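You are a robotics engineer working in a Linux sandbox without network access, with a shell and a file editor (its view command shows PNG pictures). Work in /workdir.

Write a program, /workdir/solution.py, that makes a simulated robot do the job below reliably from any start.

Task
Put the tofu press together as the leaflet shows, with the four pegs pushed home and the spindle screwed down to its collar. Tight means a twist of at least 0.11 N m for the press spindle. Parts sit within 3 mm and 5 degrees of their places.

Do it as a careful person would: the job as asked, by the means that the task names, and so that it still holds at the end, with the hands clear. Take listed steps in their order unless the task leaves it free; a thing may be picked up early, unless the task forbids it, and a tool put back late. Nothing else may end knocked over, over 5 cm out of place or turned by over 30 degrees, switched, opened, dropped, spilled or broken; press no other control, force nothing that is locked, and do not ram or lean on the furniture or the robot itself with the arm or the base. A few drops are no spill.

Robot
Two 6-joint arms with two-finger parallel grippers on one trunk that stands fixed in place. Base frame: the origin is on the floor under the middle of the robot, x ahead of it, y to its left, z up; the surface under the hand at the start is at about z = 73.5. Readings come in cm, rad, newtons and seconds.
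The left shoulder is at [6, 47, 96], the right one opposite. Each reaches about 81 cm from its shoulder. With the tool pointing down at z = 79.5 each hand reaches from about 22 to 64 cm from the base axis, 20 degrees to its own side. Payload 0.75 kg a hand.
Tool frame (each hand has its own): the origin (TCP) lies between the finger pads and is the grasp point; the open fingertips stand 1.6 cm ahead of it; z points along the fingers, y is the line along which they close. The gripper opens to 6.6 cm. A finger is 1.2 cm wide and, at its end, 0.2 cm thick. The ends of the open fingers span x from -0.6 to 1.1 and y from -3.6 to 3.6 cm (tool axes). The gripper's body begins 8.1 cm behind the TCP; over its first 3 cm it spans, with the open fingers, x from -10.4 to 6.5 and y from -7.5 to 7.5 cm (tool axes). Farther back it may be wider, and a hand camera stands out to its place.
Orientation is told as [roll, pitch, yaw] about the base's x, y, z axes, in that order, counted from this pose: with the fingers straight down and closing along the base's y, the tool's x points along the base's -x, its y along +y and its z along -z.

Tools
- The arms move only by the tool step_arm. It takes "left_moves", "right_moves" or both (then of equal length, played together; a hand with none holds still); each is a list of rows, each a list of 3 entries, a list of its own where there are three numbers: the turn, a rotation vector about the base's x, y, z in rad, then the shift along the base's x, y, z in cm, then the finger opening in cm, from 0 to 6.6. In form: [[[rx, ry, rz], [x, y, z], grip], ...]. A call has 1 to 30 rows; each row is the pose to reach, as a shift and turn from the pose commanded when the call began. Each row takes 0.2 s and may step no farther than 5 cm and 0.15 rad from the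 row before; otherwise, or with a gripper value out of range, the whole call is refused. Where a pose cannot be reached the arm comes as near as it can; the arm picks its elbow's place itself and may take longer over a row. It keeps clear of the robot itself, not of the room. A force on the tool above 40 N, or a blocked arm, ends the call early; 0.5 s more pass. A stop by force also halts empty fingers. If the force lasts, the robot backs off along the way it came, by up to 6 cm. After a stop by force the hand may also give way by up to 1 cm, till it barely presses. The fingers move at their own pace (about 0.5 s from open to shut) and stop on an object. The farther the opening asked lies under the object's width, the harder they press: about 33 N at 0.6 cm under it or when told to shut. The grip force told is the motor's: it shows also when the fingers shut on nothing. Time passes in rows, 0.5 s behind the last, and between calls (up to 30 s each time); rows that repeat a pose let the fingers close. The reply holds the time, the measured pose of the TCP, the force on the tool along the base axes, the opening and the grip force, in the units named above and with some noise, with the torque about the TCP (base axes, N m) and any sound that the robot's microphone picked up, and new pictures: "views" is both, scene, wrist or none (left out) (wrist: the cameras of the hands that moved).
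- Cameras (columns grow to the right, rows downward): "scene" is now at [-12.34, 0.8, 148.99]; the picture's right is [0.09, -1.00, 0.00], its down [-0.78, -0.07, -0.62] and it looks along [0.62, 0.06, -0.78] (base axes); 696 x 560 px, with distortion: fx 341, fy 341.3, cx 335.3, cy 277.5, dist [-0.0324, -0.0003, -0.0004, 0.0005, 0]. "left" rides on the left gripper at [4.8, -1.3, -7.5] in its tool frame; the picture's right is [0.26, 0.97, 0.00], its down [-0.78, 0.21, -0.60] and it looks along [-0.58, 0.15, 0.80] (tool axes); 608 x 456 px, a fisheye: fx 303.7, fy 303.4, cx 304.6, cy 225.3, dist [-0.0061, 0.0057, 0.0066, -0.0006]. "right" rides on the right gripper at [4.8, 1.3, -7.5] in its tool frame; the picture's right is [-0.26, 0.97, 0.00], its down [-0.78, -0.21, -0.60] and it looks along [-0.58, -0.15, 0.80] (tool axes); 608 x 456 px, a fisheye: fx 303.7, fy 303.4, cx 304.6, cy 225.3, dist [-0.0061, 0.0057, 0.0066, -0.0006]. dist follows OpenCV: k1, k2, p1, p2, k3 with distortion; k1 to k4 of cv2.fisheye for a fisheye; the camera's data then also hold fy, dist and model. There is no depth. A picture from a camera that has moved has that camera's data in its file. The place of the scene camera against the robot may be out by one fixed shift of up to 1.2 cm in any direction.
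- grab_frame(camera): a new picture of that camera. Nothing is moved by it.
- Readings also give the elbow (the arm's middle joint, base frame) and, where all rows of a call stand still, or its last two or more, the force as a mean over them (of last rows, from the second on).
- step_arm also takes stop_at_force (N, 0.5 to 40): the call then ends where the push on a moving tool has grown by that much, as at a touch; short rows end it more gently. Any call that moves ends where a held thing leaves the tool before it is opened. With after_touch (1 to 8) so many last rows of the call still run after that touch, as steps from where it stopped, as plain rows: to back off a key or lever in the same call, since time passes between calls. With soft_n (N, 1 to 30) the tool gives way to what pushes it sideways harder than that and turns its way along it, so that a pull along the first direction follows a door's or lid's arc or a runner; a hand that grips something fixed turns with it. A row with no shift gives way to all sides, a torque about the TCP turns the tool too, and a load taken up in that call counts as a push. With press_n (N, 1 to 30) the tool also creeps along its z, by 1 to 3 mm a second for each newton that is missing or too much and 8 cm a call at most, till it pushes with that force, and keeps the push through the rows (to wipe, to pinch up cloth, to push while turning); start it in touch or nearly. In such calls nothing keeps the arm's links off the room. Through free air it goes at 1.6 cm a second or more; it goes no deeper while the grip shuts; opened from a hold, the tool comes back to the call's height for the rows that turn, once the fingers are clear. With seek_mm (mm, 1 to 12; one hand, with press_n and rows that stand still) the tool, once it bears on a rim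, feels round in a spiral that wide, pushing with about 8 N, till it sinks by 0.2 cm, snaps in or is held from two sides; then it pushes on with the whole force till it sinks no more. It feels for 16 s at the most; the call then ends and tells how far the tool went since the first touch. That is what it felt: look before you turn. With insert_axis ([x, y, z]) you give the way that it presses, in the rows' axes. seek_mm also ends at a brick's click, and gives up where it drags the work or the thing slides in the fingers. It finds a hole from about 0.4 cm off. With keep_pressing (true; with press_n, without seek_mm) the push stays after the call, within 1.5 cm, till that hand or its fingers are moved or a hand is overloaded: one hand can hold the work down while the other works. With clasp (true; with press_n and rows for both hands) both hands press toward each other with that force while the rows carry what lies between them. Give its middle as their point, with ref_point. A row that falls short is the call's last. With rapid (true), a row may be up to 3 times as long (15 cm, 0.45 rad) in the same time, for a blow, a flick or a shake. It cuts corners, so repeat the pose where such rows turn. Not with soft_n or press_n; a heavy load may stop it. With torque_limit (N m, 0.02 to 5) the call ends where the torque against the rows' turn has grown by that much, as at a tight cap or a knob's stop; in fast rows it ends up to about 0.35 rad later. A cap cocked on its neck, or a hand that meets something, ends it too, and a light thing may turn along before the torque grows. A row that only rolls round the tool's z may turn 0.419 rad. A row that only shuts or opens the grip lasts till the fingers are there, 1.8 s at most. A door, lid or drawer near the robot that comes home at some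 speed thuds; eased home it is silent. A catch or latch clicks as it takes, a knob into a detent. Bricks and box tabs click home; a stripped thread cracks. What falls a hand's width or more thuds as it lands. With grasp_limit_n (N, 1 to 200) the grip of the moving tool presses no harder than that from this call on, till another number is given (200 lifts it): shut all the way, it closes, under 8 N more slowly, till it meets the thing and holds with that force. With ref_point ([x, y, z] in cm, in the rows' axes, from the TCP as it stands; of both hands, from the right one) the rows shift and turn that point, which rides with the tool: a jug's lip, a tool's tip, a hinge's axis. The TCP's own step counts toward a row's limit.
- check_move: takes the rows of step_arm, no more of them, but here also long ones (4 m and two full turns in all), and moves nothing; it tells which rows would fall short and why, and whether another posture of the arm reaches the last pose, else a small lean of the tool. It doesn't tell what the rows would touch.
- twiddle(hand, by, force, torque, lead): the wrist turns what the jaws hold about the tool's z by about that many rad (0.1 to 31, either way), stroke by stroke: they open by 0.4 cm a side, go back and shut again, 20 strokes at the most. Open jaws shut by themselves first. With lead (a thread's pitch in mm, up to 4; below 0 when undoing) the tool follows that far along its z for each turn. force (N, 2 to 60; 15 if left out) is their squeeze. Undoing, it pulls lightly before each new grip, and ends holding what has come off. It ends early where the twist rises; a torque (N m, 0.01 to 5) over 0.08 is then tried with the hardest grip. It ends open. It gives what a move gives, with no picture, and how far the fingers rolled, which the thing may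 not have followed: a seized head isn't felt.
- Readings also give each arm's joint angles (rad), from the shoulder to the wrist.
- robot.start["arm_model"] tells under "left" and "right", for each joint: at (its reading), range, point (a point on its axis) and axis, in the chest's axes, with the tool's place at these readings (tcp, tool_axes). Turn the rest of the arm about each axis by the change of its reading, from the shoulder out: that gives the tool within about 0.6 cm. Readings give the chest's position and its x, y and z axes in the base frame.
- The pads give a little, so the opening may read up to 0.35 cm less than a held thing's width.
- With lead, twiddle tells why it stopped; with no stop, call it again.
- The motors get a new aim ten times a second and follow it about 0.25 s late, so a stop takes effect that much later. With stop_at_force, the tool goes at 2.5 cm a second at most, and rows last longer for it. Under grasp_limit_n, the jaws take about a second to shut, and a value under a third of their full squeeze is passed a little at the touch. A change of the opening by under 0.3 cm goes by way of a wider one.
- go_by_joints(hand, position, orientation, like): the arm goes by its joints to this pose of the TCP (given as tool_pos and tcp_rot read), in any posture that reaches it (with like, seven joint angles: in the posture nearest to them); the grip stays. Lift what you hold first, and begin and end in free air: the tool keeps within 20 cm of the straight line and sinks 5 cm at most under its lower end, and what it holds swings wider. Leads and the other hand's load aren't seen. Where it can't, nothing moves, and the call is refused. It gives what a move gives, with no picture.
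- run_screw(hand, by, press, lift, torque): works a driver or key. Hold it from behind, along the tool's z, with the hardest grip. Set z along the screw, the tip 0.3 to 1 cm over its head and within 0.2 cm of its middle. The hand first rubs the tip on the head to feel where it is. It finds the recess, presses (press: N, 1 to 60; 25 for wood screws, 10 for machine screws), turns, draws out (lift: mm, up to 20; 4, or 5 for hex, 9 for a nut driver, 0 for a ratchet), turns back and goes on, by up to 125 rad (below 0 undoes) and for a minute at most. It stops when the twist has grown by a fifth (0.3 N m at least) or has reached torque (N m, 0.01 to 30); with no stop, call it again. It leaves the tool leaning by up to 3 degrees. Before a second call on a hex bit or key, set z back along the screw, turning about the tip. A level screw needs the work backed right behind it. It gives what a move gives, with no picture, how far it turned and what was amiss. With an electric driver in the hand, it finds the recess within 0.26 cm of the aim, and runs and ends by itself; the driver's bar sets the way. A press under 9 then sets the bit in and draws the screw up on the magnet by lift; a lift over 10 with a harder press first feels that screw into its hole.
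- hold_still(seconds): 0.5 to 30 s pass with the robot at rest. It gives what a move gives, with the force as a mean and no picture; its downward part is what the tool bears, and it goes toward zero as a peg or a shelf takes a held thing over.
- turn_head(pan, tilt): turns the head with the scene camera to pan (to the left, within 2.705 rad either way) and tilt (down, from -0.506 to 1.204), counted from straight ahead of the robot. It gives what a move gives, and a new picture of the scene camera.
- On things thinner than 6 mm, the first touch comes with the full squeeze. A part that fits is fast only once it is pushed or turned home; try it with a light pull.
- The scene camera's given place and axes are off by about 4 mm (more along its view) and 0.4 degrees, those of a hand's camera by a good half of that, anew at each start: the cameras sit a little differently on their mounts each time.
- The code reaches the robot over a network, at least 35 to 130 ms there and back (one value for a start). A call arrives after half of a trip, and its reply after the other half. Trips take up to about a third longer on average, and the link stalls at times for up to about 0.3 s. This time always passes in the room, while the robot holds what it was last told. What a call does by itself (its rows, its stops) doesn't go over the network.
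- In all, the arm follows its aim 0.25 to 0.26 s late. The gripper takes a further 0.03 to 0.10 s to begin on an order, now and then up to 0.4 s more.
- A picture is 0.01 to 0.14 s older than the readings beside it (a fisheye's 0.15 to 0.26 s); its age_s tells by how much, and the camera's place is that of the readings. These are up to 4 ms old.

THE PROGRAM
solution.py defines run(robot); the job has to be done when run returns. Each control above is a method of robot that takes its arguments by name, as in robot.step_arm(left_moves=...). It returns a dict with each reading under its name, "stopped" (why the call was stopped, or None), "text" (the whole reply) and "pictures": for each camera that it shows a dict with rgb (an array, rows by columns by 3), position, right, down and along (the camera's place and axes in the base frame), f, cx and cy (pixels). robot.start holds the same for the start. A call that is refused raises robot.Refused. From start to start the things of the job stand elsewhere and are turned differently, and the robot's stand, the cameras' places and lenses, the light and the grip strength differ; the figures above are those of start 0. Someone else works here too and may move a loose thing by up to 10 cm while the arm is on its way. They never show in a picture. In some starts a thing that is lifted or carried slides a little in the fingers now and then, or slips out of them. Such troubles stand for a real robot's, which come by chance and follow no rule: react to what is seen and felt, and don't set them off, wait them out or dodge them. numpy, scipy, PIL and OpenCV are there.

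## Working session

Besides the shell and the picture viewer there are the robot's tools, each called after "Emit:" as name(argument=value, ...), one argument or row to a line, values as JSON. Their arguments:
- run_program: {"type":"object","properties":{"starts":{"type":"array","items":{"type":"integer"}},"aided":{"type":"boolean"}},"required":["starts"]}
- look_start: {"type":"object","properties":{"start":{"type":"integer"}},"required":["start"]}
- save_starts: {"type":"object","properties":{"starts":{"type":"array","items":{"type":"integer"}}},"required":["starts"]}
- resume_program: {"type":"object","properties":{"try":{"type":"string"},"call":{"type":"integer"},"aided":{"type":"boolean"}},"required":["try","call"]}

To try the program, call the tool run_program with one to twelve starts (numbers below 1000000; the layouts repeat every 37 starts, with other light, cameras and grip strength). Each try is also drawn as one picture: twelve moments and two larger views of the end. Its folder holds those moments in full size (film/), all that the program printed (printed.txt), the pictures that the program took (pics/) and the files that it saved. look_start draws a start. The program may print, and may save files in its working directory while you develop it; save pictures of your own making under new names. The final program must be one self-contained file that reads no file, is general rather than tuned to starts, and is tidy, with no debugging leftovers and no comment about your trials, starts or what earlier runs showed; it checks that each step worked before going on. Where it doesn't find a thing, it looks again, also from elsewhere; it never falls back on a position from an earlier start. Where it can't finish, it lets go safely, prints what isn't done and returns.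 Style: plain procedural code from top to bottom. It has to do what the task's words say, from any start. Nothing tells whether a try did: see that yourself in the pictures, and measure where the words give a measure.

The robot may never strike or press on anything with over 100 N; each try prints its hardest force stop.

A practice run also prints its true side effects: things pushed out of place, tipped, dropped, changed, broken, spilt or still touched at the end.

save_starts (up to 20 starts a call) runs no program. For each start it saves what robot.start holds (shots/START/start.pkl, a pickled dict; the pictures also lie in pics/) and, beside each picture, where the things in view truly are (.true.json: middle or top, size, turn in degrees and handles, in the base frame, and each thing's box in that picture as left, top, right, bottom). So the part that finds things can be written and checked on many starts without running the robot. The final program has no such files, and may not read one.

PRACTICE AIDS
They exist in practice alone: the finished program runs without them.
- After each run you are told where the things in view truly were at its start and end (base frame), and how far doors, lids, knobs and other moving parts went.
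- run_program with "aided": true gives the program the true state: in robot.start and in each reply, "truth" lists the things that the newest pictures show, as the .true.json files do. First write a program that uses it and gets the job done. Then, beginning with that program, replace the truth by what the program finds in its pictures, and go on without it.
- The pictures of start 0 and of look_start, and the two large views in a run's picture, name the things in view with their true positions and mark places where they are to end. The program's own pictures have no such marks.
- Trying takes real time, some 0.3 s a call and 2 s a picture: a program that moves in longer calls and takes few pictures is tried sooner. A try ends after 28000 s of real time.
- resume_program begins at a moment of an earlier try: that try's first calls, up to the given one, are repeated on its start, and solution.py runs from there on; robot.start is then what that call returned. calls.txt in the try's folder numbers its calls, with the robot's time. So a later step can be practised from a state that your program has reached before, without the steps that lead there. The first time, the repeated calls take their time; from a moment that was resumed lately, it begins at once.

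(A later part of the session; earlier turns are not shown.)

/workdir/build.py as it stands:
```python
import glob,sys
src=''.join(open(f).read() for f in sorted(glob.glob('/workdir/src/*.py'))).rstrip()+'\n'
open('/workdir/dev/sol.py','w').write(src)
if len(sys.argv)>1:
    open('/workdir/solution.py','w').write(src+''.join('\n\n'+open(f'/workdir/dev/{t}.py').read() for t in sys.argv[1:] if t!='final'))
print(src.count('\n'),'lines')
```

```bash
cd /workdir; cat src/50_plan.py
```

```text
# ---------------------------------------------------------------- clearance and routes

FAR = 3.0
STANDOFF = 5.0
WIDE = 6.6
JOINT_PACE = np.array([1.5, 1.5, 1.3, 1.0, 1.0, 1.0])


def body_distance(name, points):
    """Signed distance from points, in a body's axes, to the body."""
    body, least = model(name), np.full(points.shape[:-1], 1e3)
    for into_solid, half, is_round in zip(inv(body["frames"]), body["half"], body["round"]):
        local = np.abs(at(into_solid, points))
        if is_round:
            local[..., X], local[..., Y] = norm(local[..., :2]), 0
        beyond = local - half
        least = np.minimum(least, norm(np.maximum(beyond, 0)) + np.minimum(beyond.max(-1), 0))
    return least


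def balls_gap(centres, radii, others, other_radii):
    """Per ball, the gap to the nearest of the other balls."""
    squared = norm(centres)[..., None] ** 2 + norm(others) ** 2 - 2 * centres @ others.T
    return (np.sqrt(np.abs(squared)) - other_radii).min(-1) - radii


def clearance(hand, q, opening, skip=None, other=None, load=None):
    """The least gap, up to FAR, between an arm at many postures and the bodies.

    One body may be skipped, the other arm may be taken in at given postures, and a load (a
    part's pose in the tool's axes) makes the skipped part ride along.
    """
    centres, radii = arm_balls(hand, q, opening)
    if load is not None:
        points = at(tool_pose(hand, q) @ load, model(skip)["points"][::4])
        centres, radii = np.concatenate([centres, points], -2), np.r_[radii, np.zeros(points.shape[-2])]
    radii = np.broadcast_to(radii, centres.shape[:-1])
    gap = np.minimum(FAR, np.maximum(centres[..., X] - 17, centres[..., Z] - 84) - radii)
    for name in bodies():
        if name != skip:
            local, edge = at(inv(pose_of(name)), centres), model(name)["points"]
            near = (norm(local - np.clip(local, edge.min(0), edge.max(0))) < radii + FAR) | (name == "mat")
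            gap[near] = np.minimum(gap[near], body_distance(name, local[near]) - radii[near])
    for other_q in [] if other is None else other:
        others, other_radii = arm_balls(OTHER[hand], other_q, ARMS[OTHER[hand]]["width"])
        near = norm(centres - np.clip(centres, others.min(0), others.max(0))) < radii + FAR + 4
        gap[near] = np.minimum(gap[near], balls_gap(centres[near], radii[near], others, other_radii))
    return gap.min(-1)


def room(hand, q, opening, other=None):
    """The clearance of a hand and what it holds, with the other arm where it stands."""
    name = held_by(hand)
    other = [posture(OTHER[hand])] if other is None else other
    return clearance(hand, q, opening, name, other, LOCAL[name] if name else None)


def route(hand, goal, opening):
    """Postures through which an arm gets clear of everything to a goal; None if none are found."""
    ends = np.array([posture(hand), goal])
    end_gaps = room(hand, ends, opening)

    def is_clear(q):
        away = 8 * norm((q[:, None] - ends) * JOINT_PACE)
        return room(hand, q, opening) > np.minimum(1.8, (np.minimum(end_gaps, 1.2) - 0.45 + away / 4).min(1))

    raised = joints_for(hand, shift(grid([0], [0], (4, 8, 14)))[:, None] @ tool_pose(hand, ends)).reshape(-1, 6)
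    between = ends[0] + RANDOM.uniform(-0.1, 1.1, (60, 1)) * (ends[1] - ends[0])
    between += RANDOM.normal([0, -0.2, 0, 0, 0, 0], [0.15, 0.2, 0.25, 0.15, 0.25, 0.15], between.shape)
    nodes = np.clip(np.vstack([raised, ends - [0, 0.25, 0, 0, 0, 0], between]), JOINT_LOW, JOINT_HIGH)
    nodes = np.vstack([ends, nodes[is_clear(nodes)]])
    lengths, checked = norm((nodes[:, None] - nodes) * JOINT_PACE) + 0.1, set()
    for _ in range(150):
        previous = dijkstra(lengths, indices=1, return_predecessors=True)[1]
        if previous[0] < 0:
            break
        path = [0]
        while path[-1] != 1:
            path.append(previous[path[-1]])
        for a, b in zip(path, path[1:]):
            if (a, b) not in checked and not is_clear(np.linspace(nodes[a], nodes[b], int(20 * lengths[a, b]))).all():
                lengths[a, b] = lengths[b, a] = np.inf
                break
            checked.add((a, b))
        else:
            return nodes[path]
    return None


# ---------------------------------------------------------------- grasps

# Per kind: the point between the pads, the axis along which they close, the width, and a penalty.
GRIPS = {
    "bed": [((SOCKET_X + x, 0, 4.7), Y, 3.68, 0) for x in (0, 1.6)],
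    "upright": [((0, 0, z), axis, 2 if axis == Y else 3 if z < SHOULDER_Z else 1.8, abs(z - 9) / 10)
                for z in (4.5, 8.5, 11.5, 15) for axis in (X, Y)],
    "slat": [((0, y, z), X, 4.6, y / 5 + z - 1.2) for y in (0, 1.4, 2.7) for z in (1.25, 1.5)]
            + [((1.4, y, 0.8), Z, 1.6, 2) for y in (-2.7, 0, 2.7)],
    "long side": [((x, 0, 4.8), Y, 1.1, x / 8) for x in (0, 1.5, 3, 4.6)] + [((2, 0.7, 3), Z, 6, 3)],
    "short side": [((x, 0, 4.8), Y, 1.1, x / 8) for x in (0, 2.3, 4.6)] + [((2, 0.7, 3), Z, 6, 3)],
    "lid": [((x, 0, 4.1), Y, 2.8, x / 5) for x in (0, 1.9)] + [((0, 0, 4.2), X, 6, 1.5)]
           + [((4.9, 0, 0.55), Z, 1.1, 2), ((0, 3.4, 0.55), Z, 1.1, 2)],
    "beam": [((x, 0, 1.35), Y, 3.6, x * x / 30) for x in (0, 2.5, 5, 8)]
            + [((x, 0.8, 1.1), Z, 2.2, 2 + x * x / 30) for x in (-8, -3, 3, 8)],
    "block": [((0, 0, z), Y, 3.6, abs(z - 2.5)) for z in (1.8, 2.5, 3.0)],
    "peg": [((0, 0, z), Y, 1.6, z - 5.8) for z in (5.8, 6.15)] + [((0, 0, z), Y, 0.8, 0.5) for z in (1.2, 3.4)]
           + [((0.4, 0, 5.7), Y, 1.6, 3)],
    "spindle": [((0, 0, 7.6), Y, KNOB_WIDTH, 0), ((0, 0, 5.3), Y, 2.62, 1), ((0, 0, 1.8), Y, 1.5, 0.7)],
}


def grasps_of(name):
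    """Tool poses in a part's axes, per symmetry and grasp, with each grasp's width and penalty."""
    rows = []
    for point, axis, width, penalty in GRIPS[PARTS[name]]:
        closing = shift(point) @ (turn(Z, -PI / 2), EYE, turn(X, PI / 2))[axis]
        tools = (closing @ turn(Y, np.arange(36) * PI / 18)[:, None] @ turns(2) @ inv(shift(PAD))).reshape(-1, 4, 4)
        centres, radii = hand_balls("left", width + 0.1)
        free = (body_distance(name, at(tools, centres)) > radii).all(1)
        rows += [(tool, width, penalty) for tool in tools[free]]
    tools, widths, penalties = (np.array(column) for column in zip(*rows))
    return symmetries(name)[:, None] @ tools, widths, penalties


GRASPS = {kind: grasps_of(name) for name, kind in PARTS.items() if kind in GRIPS}


def strain(q):
    """A penalty for postures near a stretched elbow, a straight wrist or a joint limit."""
    near = np.maximum(0, JOINT_LOW + 0.35 - q) ** 2 + np.maximum(0, q - JOINT_HIGH + 0.2) ** 2
    return 25 * near.sum(-1) + 0.05 * (np.abs(q[..., 3]) + np.abs(q[..., 5]))


def holding_costs(hand, name, poses, tools, widths, slack=0, standoff=STANDOFF):
    """The cost of holding a part by each grasp through the poses, gripping or letting go at the first.

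    With slack, a grasp that the hand already has may come a little nearer to things and to the joints' limits.
    """
    backs = [poses[0] @ tools @ shift((0, 0, -distance)) for distance in (standoff / 2, standoff)]
    reach = np.array([pose @ tools for pose in poses] + backs)
    q, costs = joints_for(hand, reach), np.full(tools.shape[:-2], np.inf)
    able = (leeway(q).min(0) > 0.04 - 0.06 * slack) & (np.ptp(q, axis=0).max(-1) < 2.6) & (reach[0, ..., Z, Z] < 0.4)
    if able.any():
        q, openings = q[:, able], np.broadcast_to(widths + 0.6, able.shape)[able]
        gaps = np.full(able.sum(), FAR)
        for some in q:
            free = gaps > 0.04
            gaps[free] = np.minimum(gaps[free], clearance(hand, some[free], openings[free], name) + 0.2 * slack)
        costs[able] = np.where(gaps > 0.04, strain(q).max(0) + 0.25 / (np.abs(gaps) + 0.1), np.inf)
    return costs


def picking_costs(hand, name, tools, widths):
    return holding_costs(hand, name, [pose_of(name), shift(4 * UP) @ pose_of(name)], tools, widths)


def placing_costs(hand, name, job, tools, widths, slack=0):
    """The cost of placing a part by each grasp; from the mould's parts the fingers can also leave upward."""
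    poses = goal_of(job) @ shift([(0, 0, job["floor"] + 0.1 * slack * job["depth"]), (0, 0, job["hover"])])
    costs = holding_costs(hand, name, poses, tools, widths, slack)
    if job["kind"] in ("slat", "long side", "short side", "lid"):
        costs = np.minimum(costs, 1 + holding_costs(hand, name, poses, tools, widths, slack, standoff=0))
    return costs


def hover_pose(name, job):
    """The tool's pose from which a held part is best placed; None if its grasp does not allow that."""
    hand, tools = PARENT[name], symmetries(name) @ inv(LOCAL[name])
    costs = placing_costs(hand, name, job, tools, ARMS[hand]["holding"], slack=1)
    return goal_of(job) @ shift((0, 0, job["hover"])) @ tools[costs.argmin()] if costs.min() < np.inf else None


def jaw_opening(hand, name, tool, width):
    """The widest opening with which a hand can come to a grasp or leave it."""
    q = joints_for(hand, tool @ shift(grid([0], [0], (0, -1.5, -3, -STANDOFF))))
    openings = np.minimum(WIDE, width + np.array([3, 2.2, 1.6, 1.1, 0.7]))
    gaps = np.array([clearance(hand, q, opening, name, [posture(OTHER[hand])]) for opening in openings])
    return openings[np.argmax((gaps > np.minimum(0.5, gaps[-1] - 0.1)).all(1))]


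MEETINGS = (shift(grid((36, 44), (-10, 0, 10), (92, 100, 108)))[:, None]
            @ from_step(np.c_[np.zeros((150, 3)), Rotation.random(150, random_state=0).as_rotvec()])).reshape(-1, 4, 4)


def plan_handover(name, giver, given, given_width, taken, taken_width):
    """The cost and the part's pose for passing it from one grasp to another."""
    taker, backs = OTHER[giver], shift(grid([0], [0], (0, -2.5, -STANDOFF)))
    (centres, radii), (others, other_radii) = hand_balls(giver, given_width + 0.9), hand_balls(taker, taken_width + 0.9)
    gap = min(balls_gap(at(given @ backs, centres), radii, at(taken, others), other_radii).min(),
              balls_gap(at(taken @ backs, others), other_radii, at(given, centres), radii).min())
    if gap > 0.25:
        giving = joints_for(giver, MEETINGS @ given)
        poses, giving = MEETINGS[leeway(giving) > 0.25], giving[leeway(giving) > 0.25]
        taking = joints_for(taker, poses @ taken)
        costs = strain(giving) + strain(taking) + poses[:, Z, 3] / 30 - 3 + np.abs(poses[:, Y, 3]) / 100
        for k in np.argsort(costs + 99 * (leeway(taking) < 0.25))[:25]:
            one, two = joints_for(giver, poses[k] @ given @ backs), joints_for(taker, poses[k] @ taken @ backs)
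            if (leeway(np.vstack([one, two])).min() > 0.1
                    and clearance(giver, one, WIDE, name, load=inv(given)).min() > 2.5
                    and clearance(taker, two, WIDE, name).min() > 2.5):
                return costs[k] + 0.5 / gap, poses[k]
    return np.inf, None


def best_handover(name, giver, given, widths, costs, taking_costs):
    """The cheapest pair of a giver's and a taker's grasp: cost, both their indices, and the part's pose."""
    tools, taken_widths, _ = GRASPS[PARTS[name]]
    facing = np.einsum("ai,sgi->asg", given[:, :3, Z], tools[..., :3, Z])
    apart = norm(given[:, None, None, :3, 3] - tools[..., :3, 3])
    rough = costs[:, None, None] + taking_costs + 99 * (facing > 0.05 * apart + 0.1)
    rough = rough + 0.5 * facing + 2 / (apart + 0.3) + RANDOM.uniform(0, 1, rough.shape)
    best, tried = (np.inf, None, None, None), 0
    for a, s, g in zip(*np.unravel_index(np.argsort(rough, axis=None)[:600], rough.shape)):
        if rough[a, s, g] > 90 or tried > 12:
            break
        cost, pose = plan_handover(name, giver, given[a], widths[a], tools[s, g], taken_widths[g])
        tried += cost < np.inf
        if cost + costs[a] + taking_costs[g] < best[0]:
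            best = (cost + costs[a] + taking_costs[g], a, (s, g), pose)
    return best


def final_costs(hand, name, job):
    """Per grasp, the cost of placing a part with it."""
    tools, widths, penalties = GRASPS[PARTS[name]]
    return placing_costs(hand, name, job, tools, widths).min(0) + penalties


def relay_costs(hand, name, job):
    """For some of a hand's grasps, the cost of passing a part on to a grasp of the other that suits the job."""
    tools, widths, penalties = GRASPS[PARTS[name]]
    suiting, costs = final_costs(OTHER[hand], name, job), np.full(len(widths), np.inf)
    for some in np.array_split(RANDOM.permutation(len(widths)), 12):
        cost, a, _, _ = best_handover(name, hand, tools[0, some], widths[some], penalties[some], suiting)
        if a is not None:
            costs[some[a]] = cost
    return costs


def plan_pick(job, names, variety):
    """The part to fetch for a job, the hand, its grasp and the grasp's width; variety lets other grasps win.

    The grasp suits the job, or passing the part to the other hand for it, or there and back; None if none does.
    """
    tools, widths, penalties = GRASPS[job["kind"]]
    placing = {hand: final_costs(hand, names[0], job) for hand in HANDS}
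    chance = penalties + RANDOM.uniform(0, variety, tools.shape[:2])
    picking = {(name, hand): picking_costs(hand, name, tools, widths) + chance for name in names for hand in HANDS}
    least, best = np.inf, None
    for (name, hand), costs in picking.items():
        total = costs + placing[hand]
        s, g = np.unravel_index(total.argmin(), total.shape)
        if total[s, g] < least:
            least, best = total[s, g], (hand, name, tools[s, g], widths[g])
    for passes in (1, 2):
        for (name, hand), costs in sorted(picking.items(), key=lambda item: item[1].min()):
            if costs.min() + placing[OTHER[hand] if passes == 1 else hand].min() + 3 * passes ** 2 < least:
                onward = placing[OTHER[hand]] if passes == 1 else relay_costs(OTHER[hand], name, job)
                order = np.argsort(costs + RANDOM.uniform(0, 1, costs.shape), axis=None)[:40]
                s, g = np.unravel_index(order, costs.shape)
                cost, a, _, _ = best_handover(name, hand, tools[s, g], widths[g], costs[s, g], onward)
                if cost + 1.5 < least:
                    least, best = cost + 1.5, (hand, name, tools[s[a], g[a]], widths[g[a]])
    return best


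def easiest_pick(name, hand, variety):
    """A hand's easiest grasp on a part, its width, and that grasp as far askew as the arm needs it; None if none."""
    tools, widths, penalties = GRASPS[PARTS[name]]
    pads = inv(pose_of(name)) @ shift((pose_of(name) @ tools @ shift(PAD))[..., :3, 3])
    least, best = np.inf, None
    for axis in (UP, -UP, *turns(8)[:, :3, X]):
        for size in np.arange(0, 0.8 if PARTS[name] == "upright" else 0.5 - 0.1 * abs(axis[Z]), 0.15):
            extra, lift = 6 * size + 3 * (axis[Z] == 0), 0.6 * size * (axis[Z] == 0)
            if extra < least:
                skewed = pads @ from_step(np.r_[lift * UP, size * axis]) @ inv(pads) @ tools
                costs = picking_costs(hand, name, skewed, widths + min(1.2, 4 * size)) + penalties + extra
                s, g = np.unravel_index((costs + RANDOM.uniform(0, variety, costs.shape)).argmin(), costs.shape)
                if costs[s, g] < least:
                    least, best = costs[s, g], (tools[s, g], widths[g], skewed[s, g])
    return best


POKE_OPENING, POKE_RUN = 0.4, 3.2


def plan_poke(name, job):
    """The hand, and its pose in a peg's axes, that has the nearly shut fingertips on the end of the peg's head."""
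    heading, tilt, roll = grid(np.arange(16) * PI / 8, np.arange(0.1, 1.15, 0.2), np.arange(16) * PI / 8).T
    tools = turn(Z, heading) @ turn(Y, PI - tilt) @ turn(Z, roll)
    foremost = at(tools, grid((-0.5, 0.5), np.multiply(BOTH, 0.25 + POKE_OPENING / 2), [0]))[..., Z].min(1)
    tools = shift(np.outer(PEG_LENGTH - foremost, UP)) @ tools @ inv(shift(FINGERTIP))
    poses = goal_of(job) @ shift(grid([0], [0], (-0.2, misfit(name, job)[0] + POKE_RUN)))
    costs = np.array([holding_costs(hand, name, poses, tools, 1.0, standoff=0) + tilt ** 2 for hand in HANDS])
    k, g = np.unravel_index((costs + RANDOM.uniform(0, 0.3, costs.shape)).argmin(), costs.shape)
    if costs[k, g] == np.inf:
        raise RuntimeError("no fingertip can get at the peg")
    return HANDS[k], tools[g]


def is_grippable(name):
    return min(picking_costs(hand, name, *GRASPS[PARTS[name]][:2]).min() for hand in HANDS) < 2.5


def is_placeable(name, job):
    return min(final_costs(hand, name, job).min() for hand in HANDS) < np.inf


def without(name, test):
    """A test's outcome if a part were not there."""
    parent = PARENT.pop(name)
    outcome = test()
    PARENT[name] = parent
    return outcome


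# ---------------------------------------------------------------- making room

WORK_SPOT = shift((48, 3, 0)) @ turn(Z, -PI / 2)


def bed_frame():
    """The bed's pose, with its y pointing away from the robot."""
    bed = pose_of("bed")
    return bed @ turn(Z, PI * (bed[X, Y] < 0))


def bed_excess():
    """How far the bed stands outside the region in which the arms reach all of its seats."""
    bed = bed_frame()
    far_side = min(norm((at(bed, np.array([[-17 * SIDE[hand], LONG_Y, 0]]))[0] - shoulder(hand))[:2]) for hand in HANDS)
    return max(far_side - 55.8, abs(bed[X, 3] - 48) - 5.5, abs(bed[Y, 3]) - 14, 20 * (abs(bed[X, X]) - 0.3))


def floor_gaps(name, poses):
    """Per pose, the gap between a part's footprint and the other loose things; -1 off the free mat."""
    mat, body = pose_of("mat"), model(name)
    feet = at(inv(mat) @ poses, np.vstack([body["points"][::6], body["cloud"][::4]])) * [1, 1, 0] + UP
    gaps = [body_distance(other, at(inv(pose_of(other)) @ mat, feet)).min(-1)
            for other in bodies() if other != name and PARENT[other] == "mat"]
    return np.where(np.abs(body_distance("mat", feet) - 1).max(-1) < 0.5, np.min(gaps, 0, initial=99), -1)


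def presses_on(name):
    """Tool poses, in a part's axes, that have the fingertips just over the middle of its top."""
    points = at(pose_of(name), model(name)["points"])
    top = np.r_[(points.min(0) + points.max(0))[:2] / 2, points[:, Z].max() + 0.3]
    heading, tilt, roll = grid(np.arange(36) * PI / 18, np.arange(0, 1.1, 0.15), (0, PI)).T
    tips = shift(top + np.outer(0.85 * np.sin(tilt), UP)) @ turn(Z, heading) @ turn(Y, PI - tilt) @ turn(Z, roll)
    return inv(pose_of(name)) @ tips @ inv(shift(FINGERTIP))


def plan_slide(name, suits):
    """The shortest free slide over the mat after which a test holds: hand, grasp, width and the part's steps.

    The bed is gripped by a socket. Any other part is dragged under the fingertips, so it turns
    only slowly and may lag behind.
    """
    start, resting, dragged = pose_of(name), LOCAL[name], name != "bed"
    tools, width = (presses_on(name), 0) if dragged else (GRASPS["bed"][0].reshape(-1, 4, 4), GRASPS["bed"][1][0])
    centre = inv(start) @ shift(at(start, model(name)["cloud"]).mean(0))
    offsets = np.unique(np.outer(BOTH, (0, 1, 2, 3.5, 5, 7, 10, 14, 18)))
    moves = grid(offsets, offsets, [0], [0], [0], np.unique(np.outer(BOTH, (0, 0.1, 0.2, 0.45, 0.7))))
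    moves = moves[norm(moves[:, :2]) >= dragged * np.maximum(5, 15 * np.abs(moves[:, 5]))]
    moves = moves[floor_gaps(name, start @ centre @ from_step(moves) @ inv(centre)) > 0.4]

    def suits_after(step):
        LOCAL[name] = resting @ step
        good, LOCAL[name] = suits(), resting
        return good

    for move in sorted(moves[moves.any(1)], key=lambda move: norm(move * [1, 1, 0, 0, 0, 15]))[:900]:
        steps = centre @ from_step(np.outer(np.linspace(0, 1, 16), move)) @ inv(centre)
        if floor_gaps(name, start @ steps[4::3]).min() > 0.3 and all(map(suits_after, steps[[15, 12][:1 + dragged]])):
            costs = np.array([holding_costs(hand, name, start @ steps[::5], tools, width) for hand in HANDS])
            k, g = np.unravel_index(costs.argmin(), costs.shape)
            if costs[k, g] < np.inf:
                return HANDS[k], tools[g], width, steps
    return None


def onward_costs(name, job, poses):
    """Per resting pose, how hard it is to pick a part up there again, at best in a grasp that suits its job."""
    (tools, _, penalties), costs = GRASPS[PARTS[name]], np.full(len(poses), 9.0)
    for hand in HANDS:
        placing = np.minimum(final_costs(hand, name, job), 4 + penalties)
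        some = np.argsort(placing + RANDOM.uniform(0, 0.5, len(placing)))[:16]
        reach = poses[:, None, None] @ tools[::-(-len(tools) // 6), some]
        q = joints_for(hand, reach)
        unable = (leeway(q) < 0.05) | (reach[..., Z, Z] > -0.45)
        costs = np.minimum(costs, (strain(q) + placing[some] + 9 * unable).min((1, 2)))
    return costs


def plan_rest(job, hand, name, grasp, width):
    """The cost and the pose, on a free part of the mat elsewhere, for setting a part down from a grasp."""
    spots = pose_of("mat") @ shift(grid(np.arange(-24, 13, 2), np.arange(-42, 43, 2), [0]))
    spots = spots[norm((spots - pose_of(name))[:, :2, 3]) > 8]
    for bed in () if "lower right peg" in FITTED else (WORK_SPOT, bed_frame()):
        spots = spots[np.abs((inv(bed) @ spots)[:, X, 3]) > 20]
    for rest in resting_poses(name):
        twins = rest @ symmetries(name)
        poses = spots @ turns(12)[:, None] @ twins[(twins @ grasp)[:, Z, Z].argmin()]
        poses = poses[leeway(joints_for(hand, poses @ grasp)) > 0.05]
        gaps = np.concatenate([floor_gaps(name, some) for some in np.array_split(poses, 8)])
        poses, gaps = poses[gaps > 0.6], gaps[gaps > 0.6]
        costs = 3 / np.minimum(gaps, 5) + onward_costs(name, job, poses)
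        for some in np.array_split(np.argsort(costs), 8):
            total = costs[some] + holding_costs(hand, name, [EYE, shift(4 * UP)], poses[some] @ grasp, width)
            if np.isfinite(total).any():
                return total.min(), poses[some[total.argmin()]]
    return np.inf, None


# ---------------------------------------------------------------- viewpoints

def plan_view(hand, groups, distances, tilts, other=None, across=None):
    """A posture from which a hand's camera shows most of each group of points; None if there is none.

    The other arm may go through the given postures; a view square to the given lines is preferred.
    The hand stays higher than any part that has not been found yet.
    """
    centre = np.mean([group.mean(0) for group in groups], 0)
    heading, tilt, roll, distance = grid(np.arange(24) * PI / 12, tilts, np.arange(12) * PI / 6, distances).T
    views = (shift(centre) @ turn(Z, heading) @ turn(Y, PI - tilt) @ turn(Z, roll)
             @ shift(np.outer(distance, (0, 0, -1))) @ turn(X, -0.33))
    mount, now = LOCAL[hand + " camera"], posture(hand)
    q = joints_for(hand, views @ inv(mount))
    q = np.vstack([now, RANDOM.permutation(q[leeway(q) > 0.08])[:300]])
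    centres, radii = arm_balls(hand, q, WIDE)
    lowest = pose_of("mat")[Z, 3] + max([model(name)["points"][:, Z].max() + 3 for name in unknown_parts()], default=0)
    q = q[(room(hand, q, WIDE, other) > 2) & ((centres[..., Z] - radii).min(1) > lowest)][:70]
    points, parts = np.vstack(groups), np.cumsum([len(group) for group in groups])[:-1]
    solids, other_now, scores = solids_in(EYE, bodies()), posture(OTHER[hand]), []
    for candidate, view in zip(q, tool_pose(hand, q) @ mount):
        local = at(inv(view), points)
        rays, balls = unit(local), arms_before(hand, view, {hand: candidate, OTHER[hand]: other_now})
        depth = np.minimum(cast(dict(solids, frames=inv(view) @ solids["frames"]), rays)[0], arm_depth(balls, rays))
        shown = (depth > norm(local) - 0.1) & (np.abs(rays[:, :2]) < (0.8, 0.64)).all(1) & (rays[:, Z] > 0.55)
        shown = shown * np.minimum(1, min(distances) / norm(local)) ** 2
        score = np.prod([some.mean() + 0.02 for some in np.split(shown, parts)]) ** (1 / len(groups))
        for line in [] if across is None else across:
            score *= 0.3 + norm(np.cross(unit(centre - view[:3, 3]), unit(line)))
        scores.append(np.log(score) - 0.05 * norm(candidate - now) - 0.15 * (candidate != now).any())
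    return q[np.argmax(scores)] if scores else None
```

```bash
cd /workdir; python build.py tail cap
```

```text
2388 lines
```

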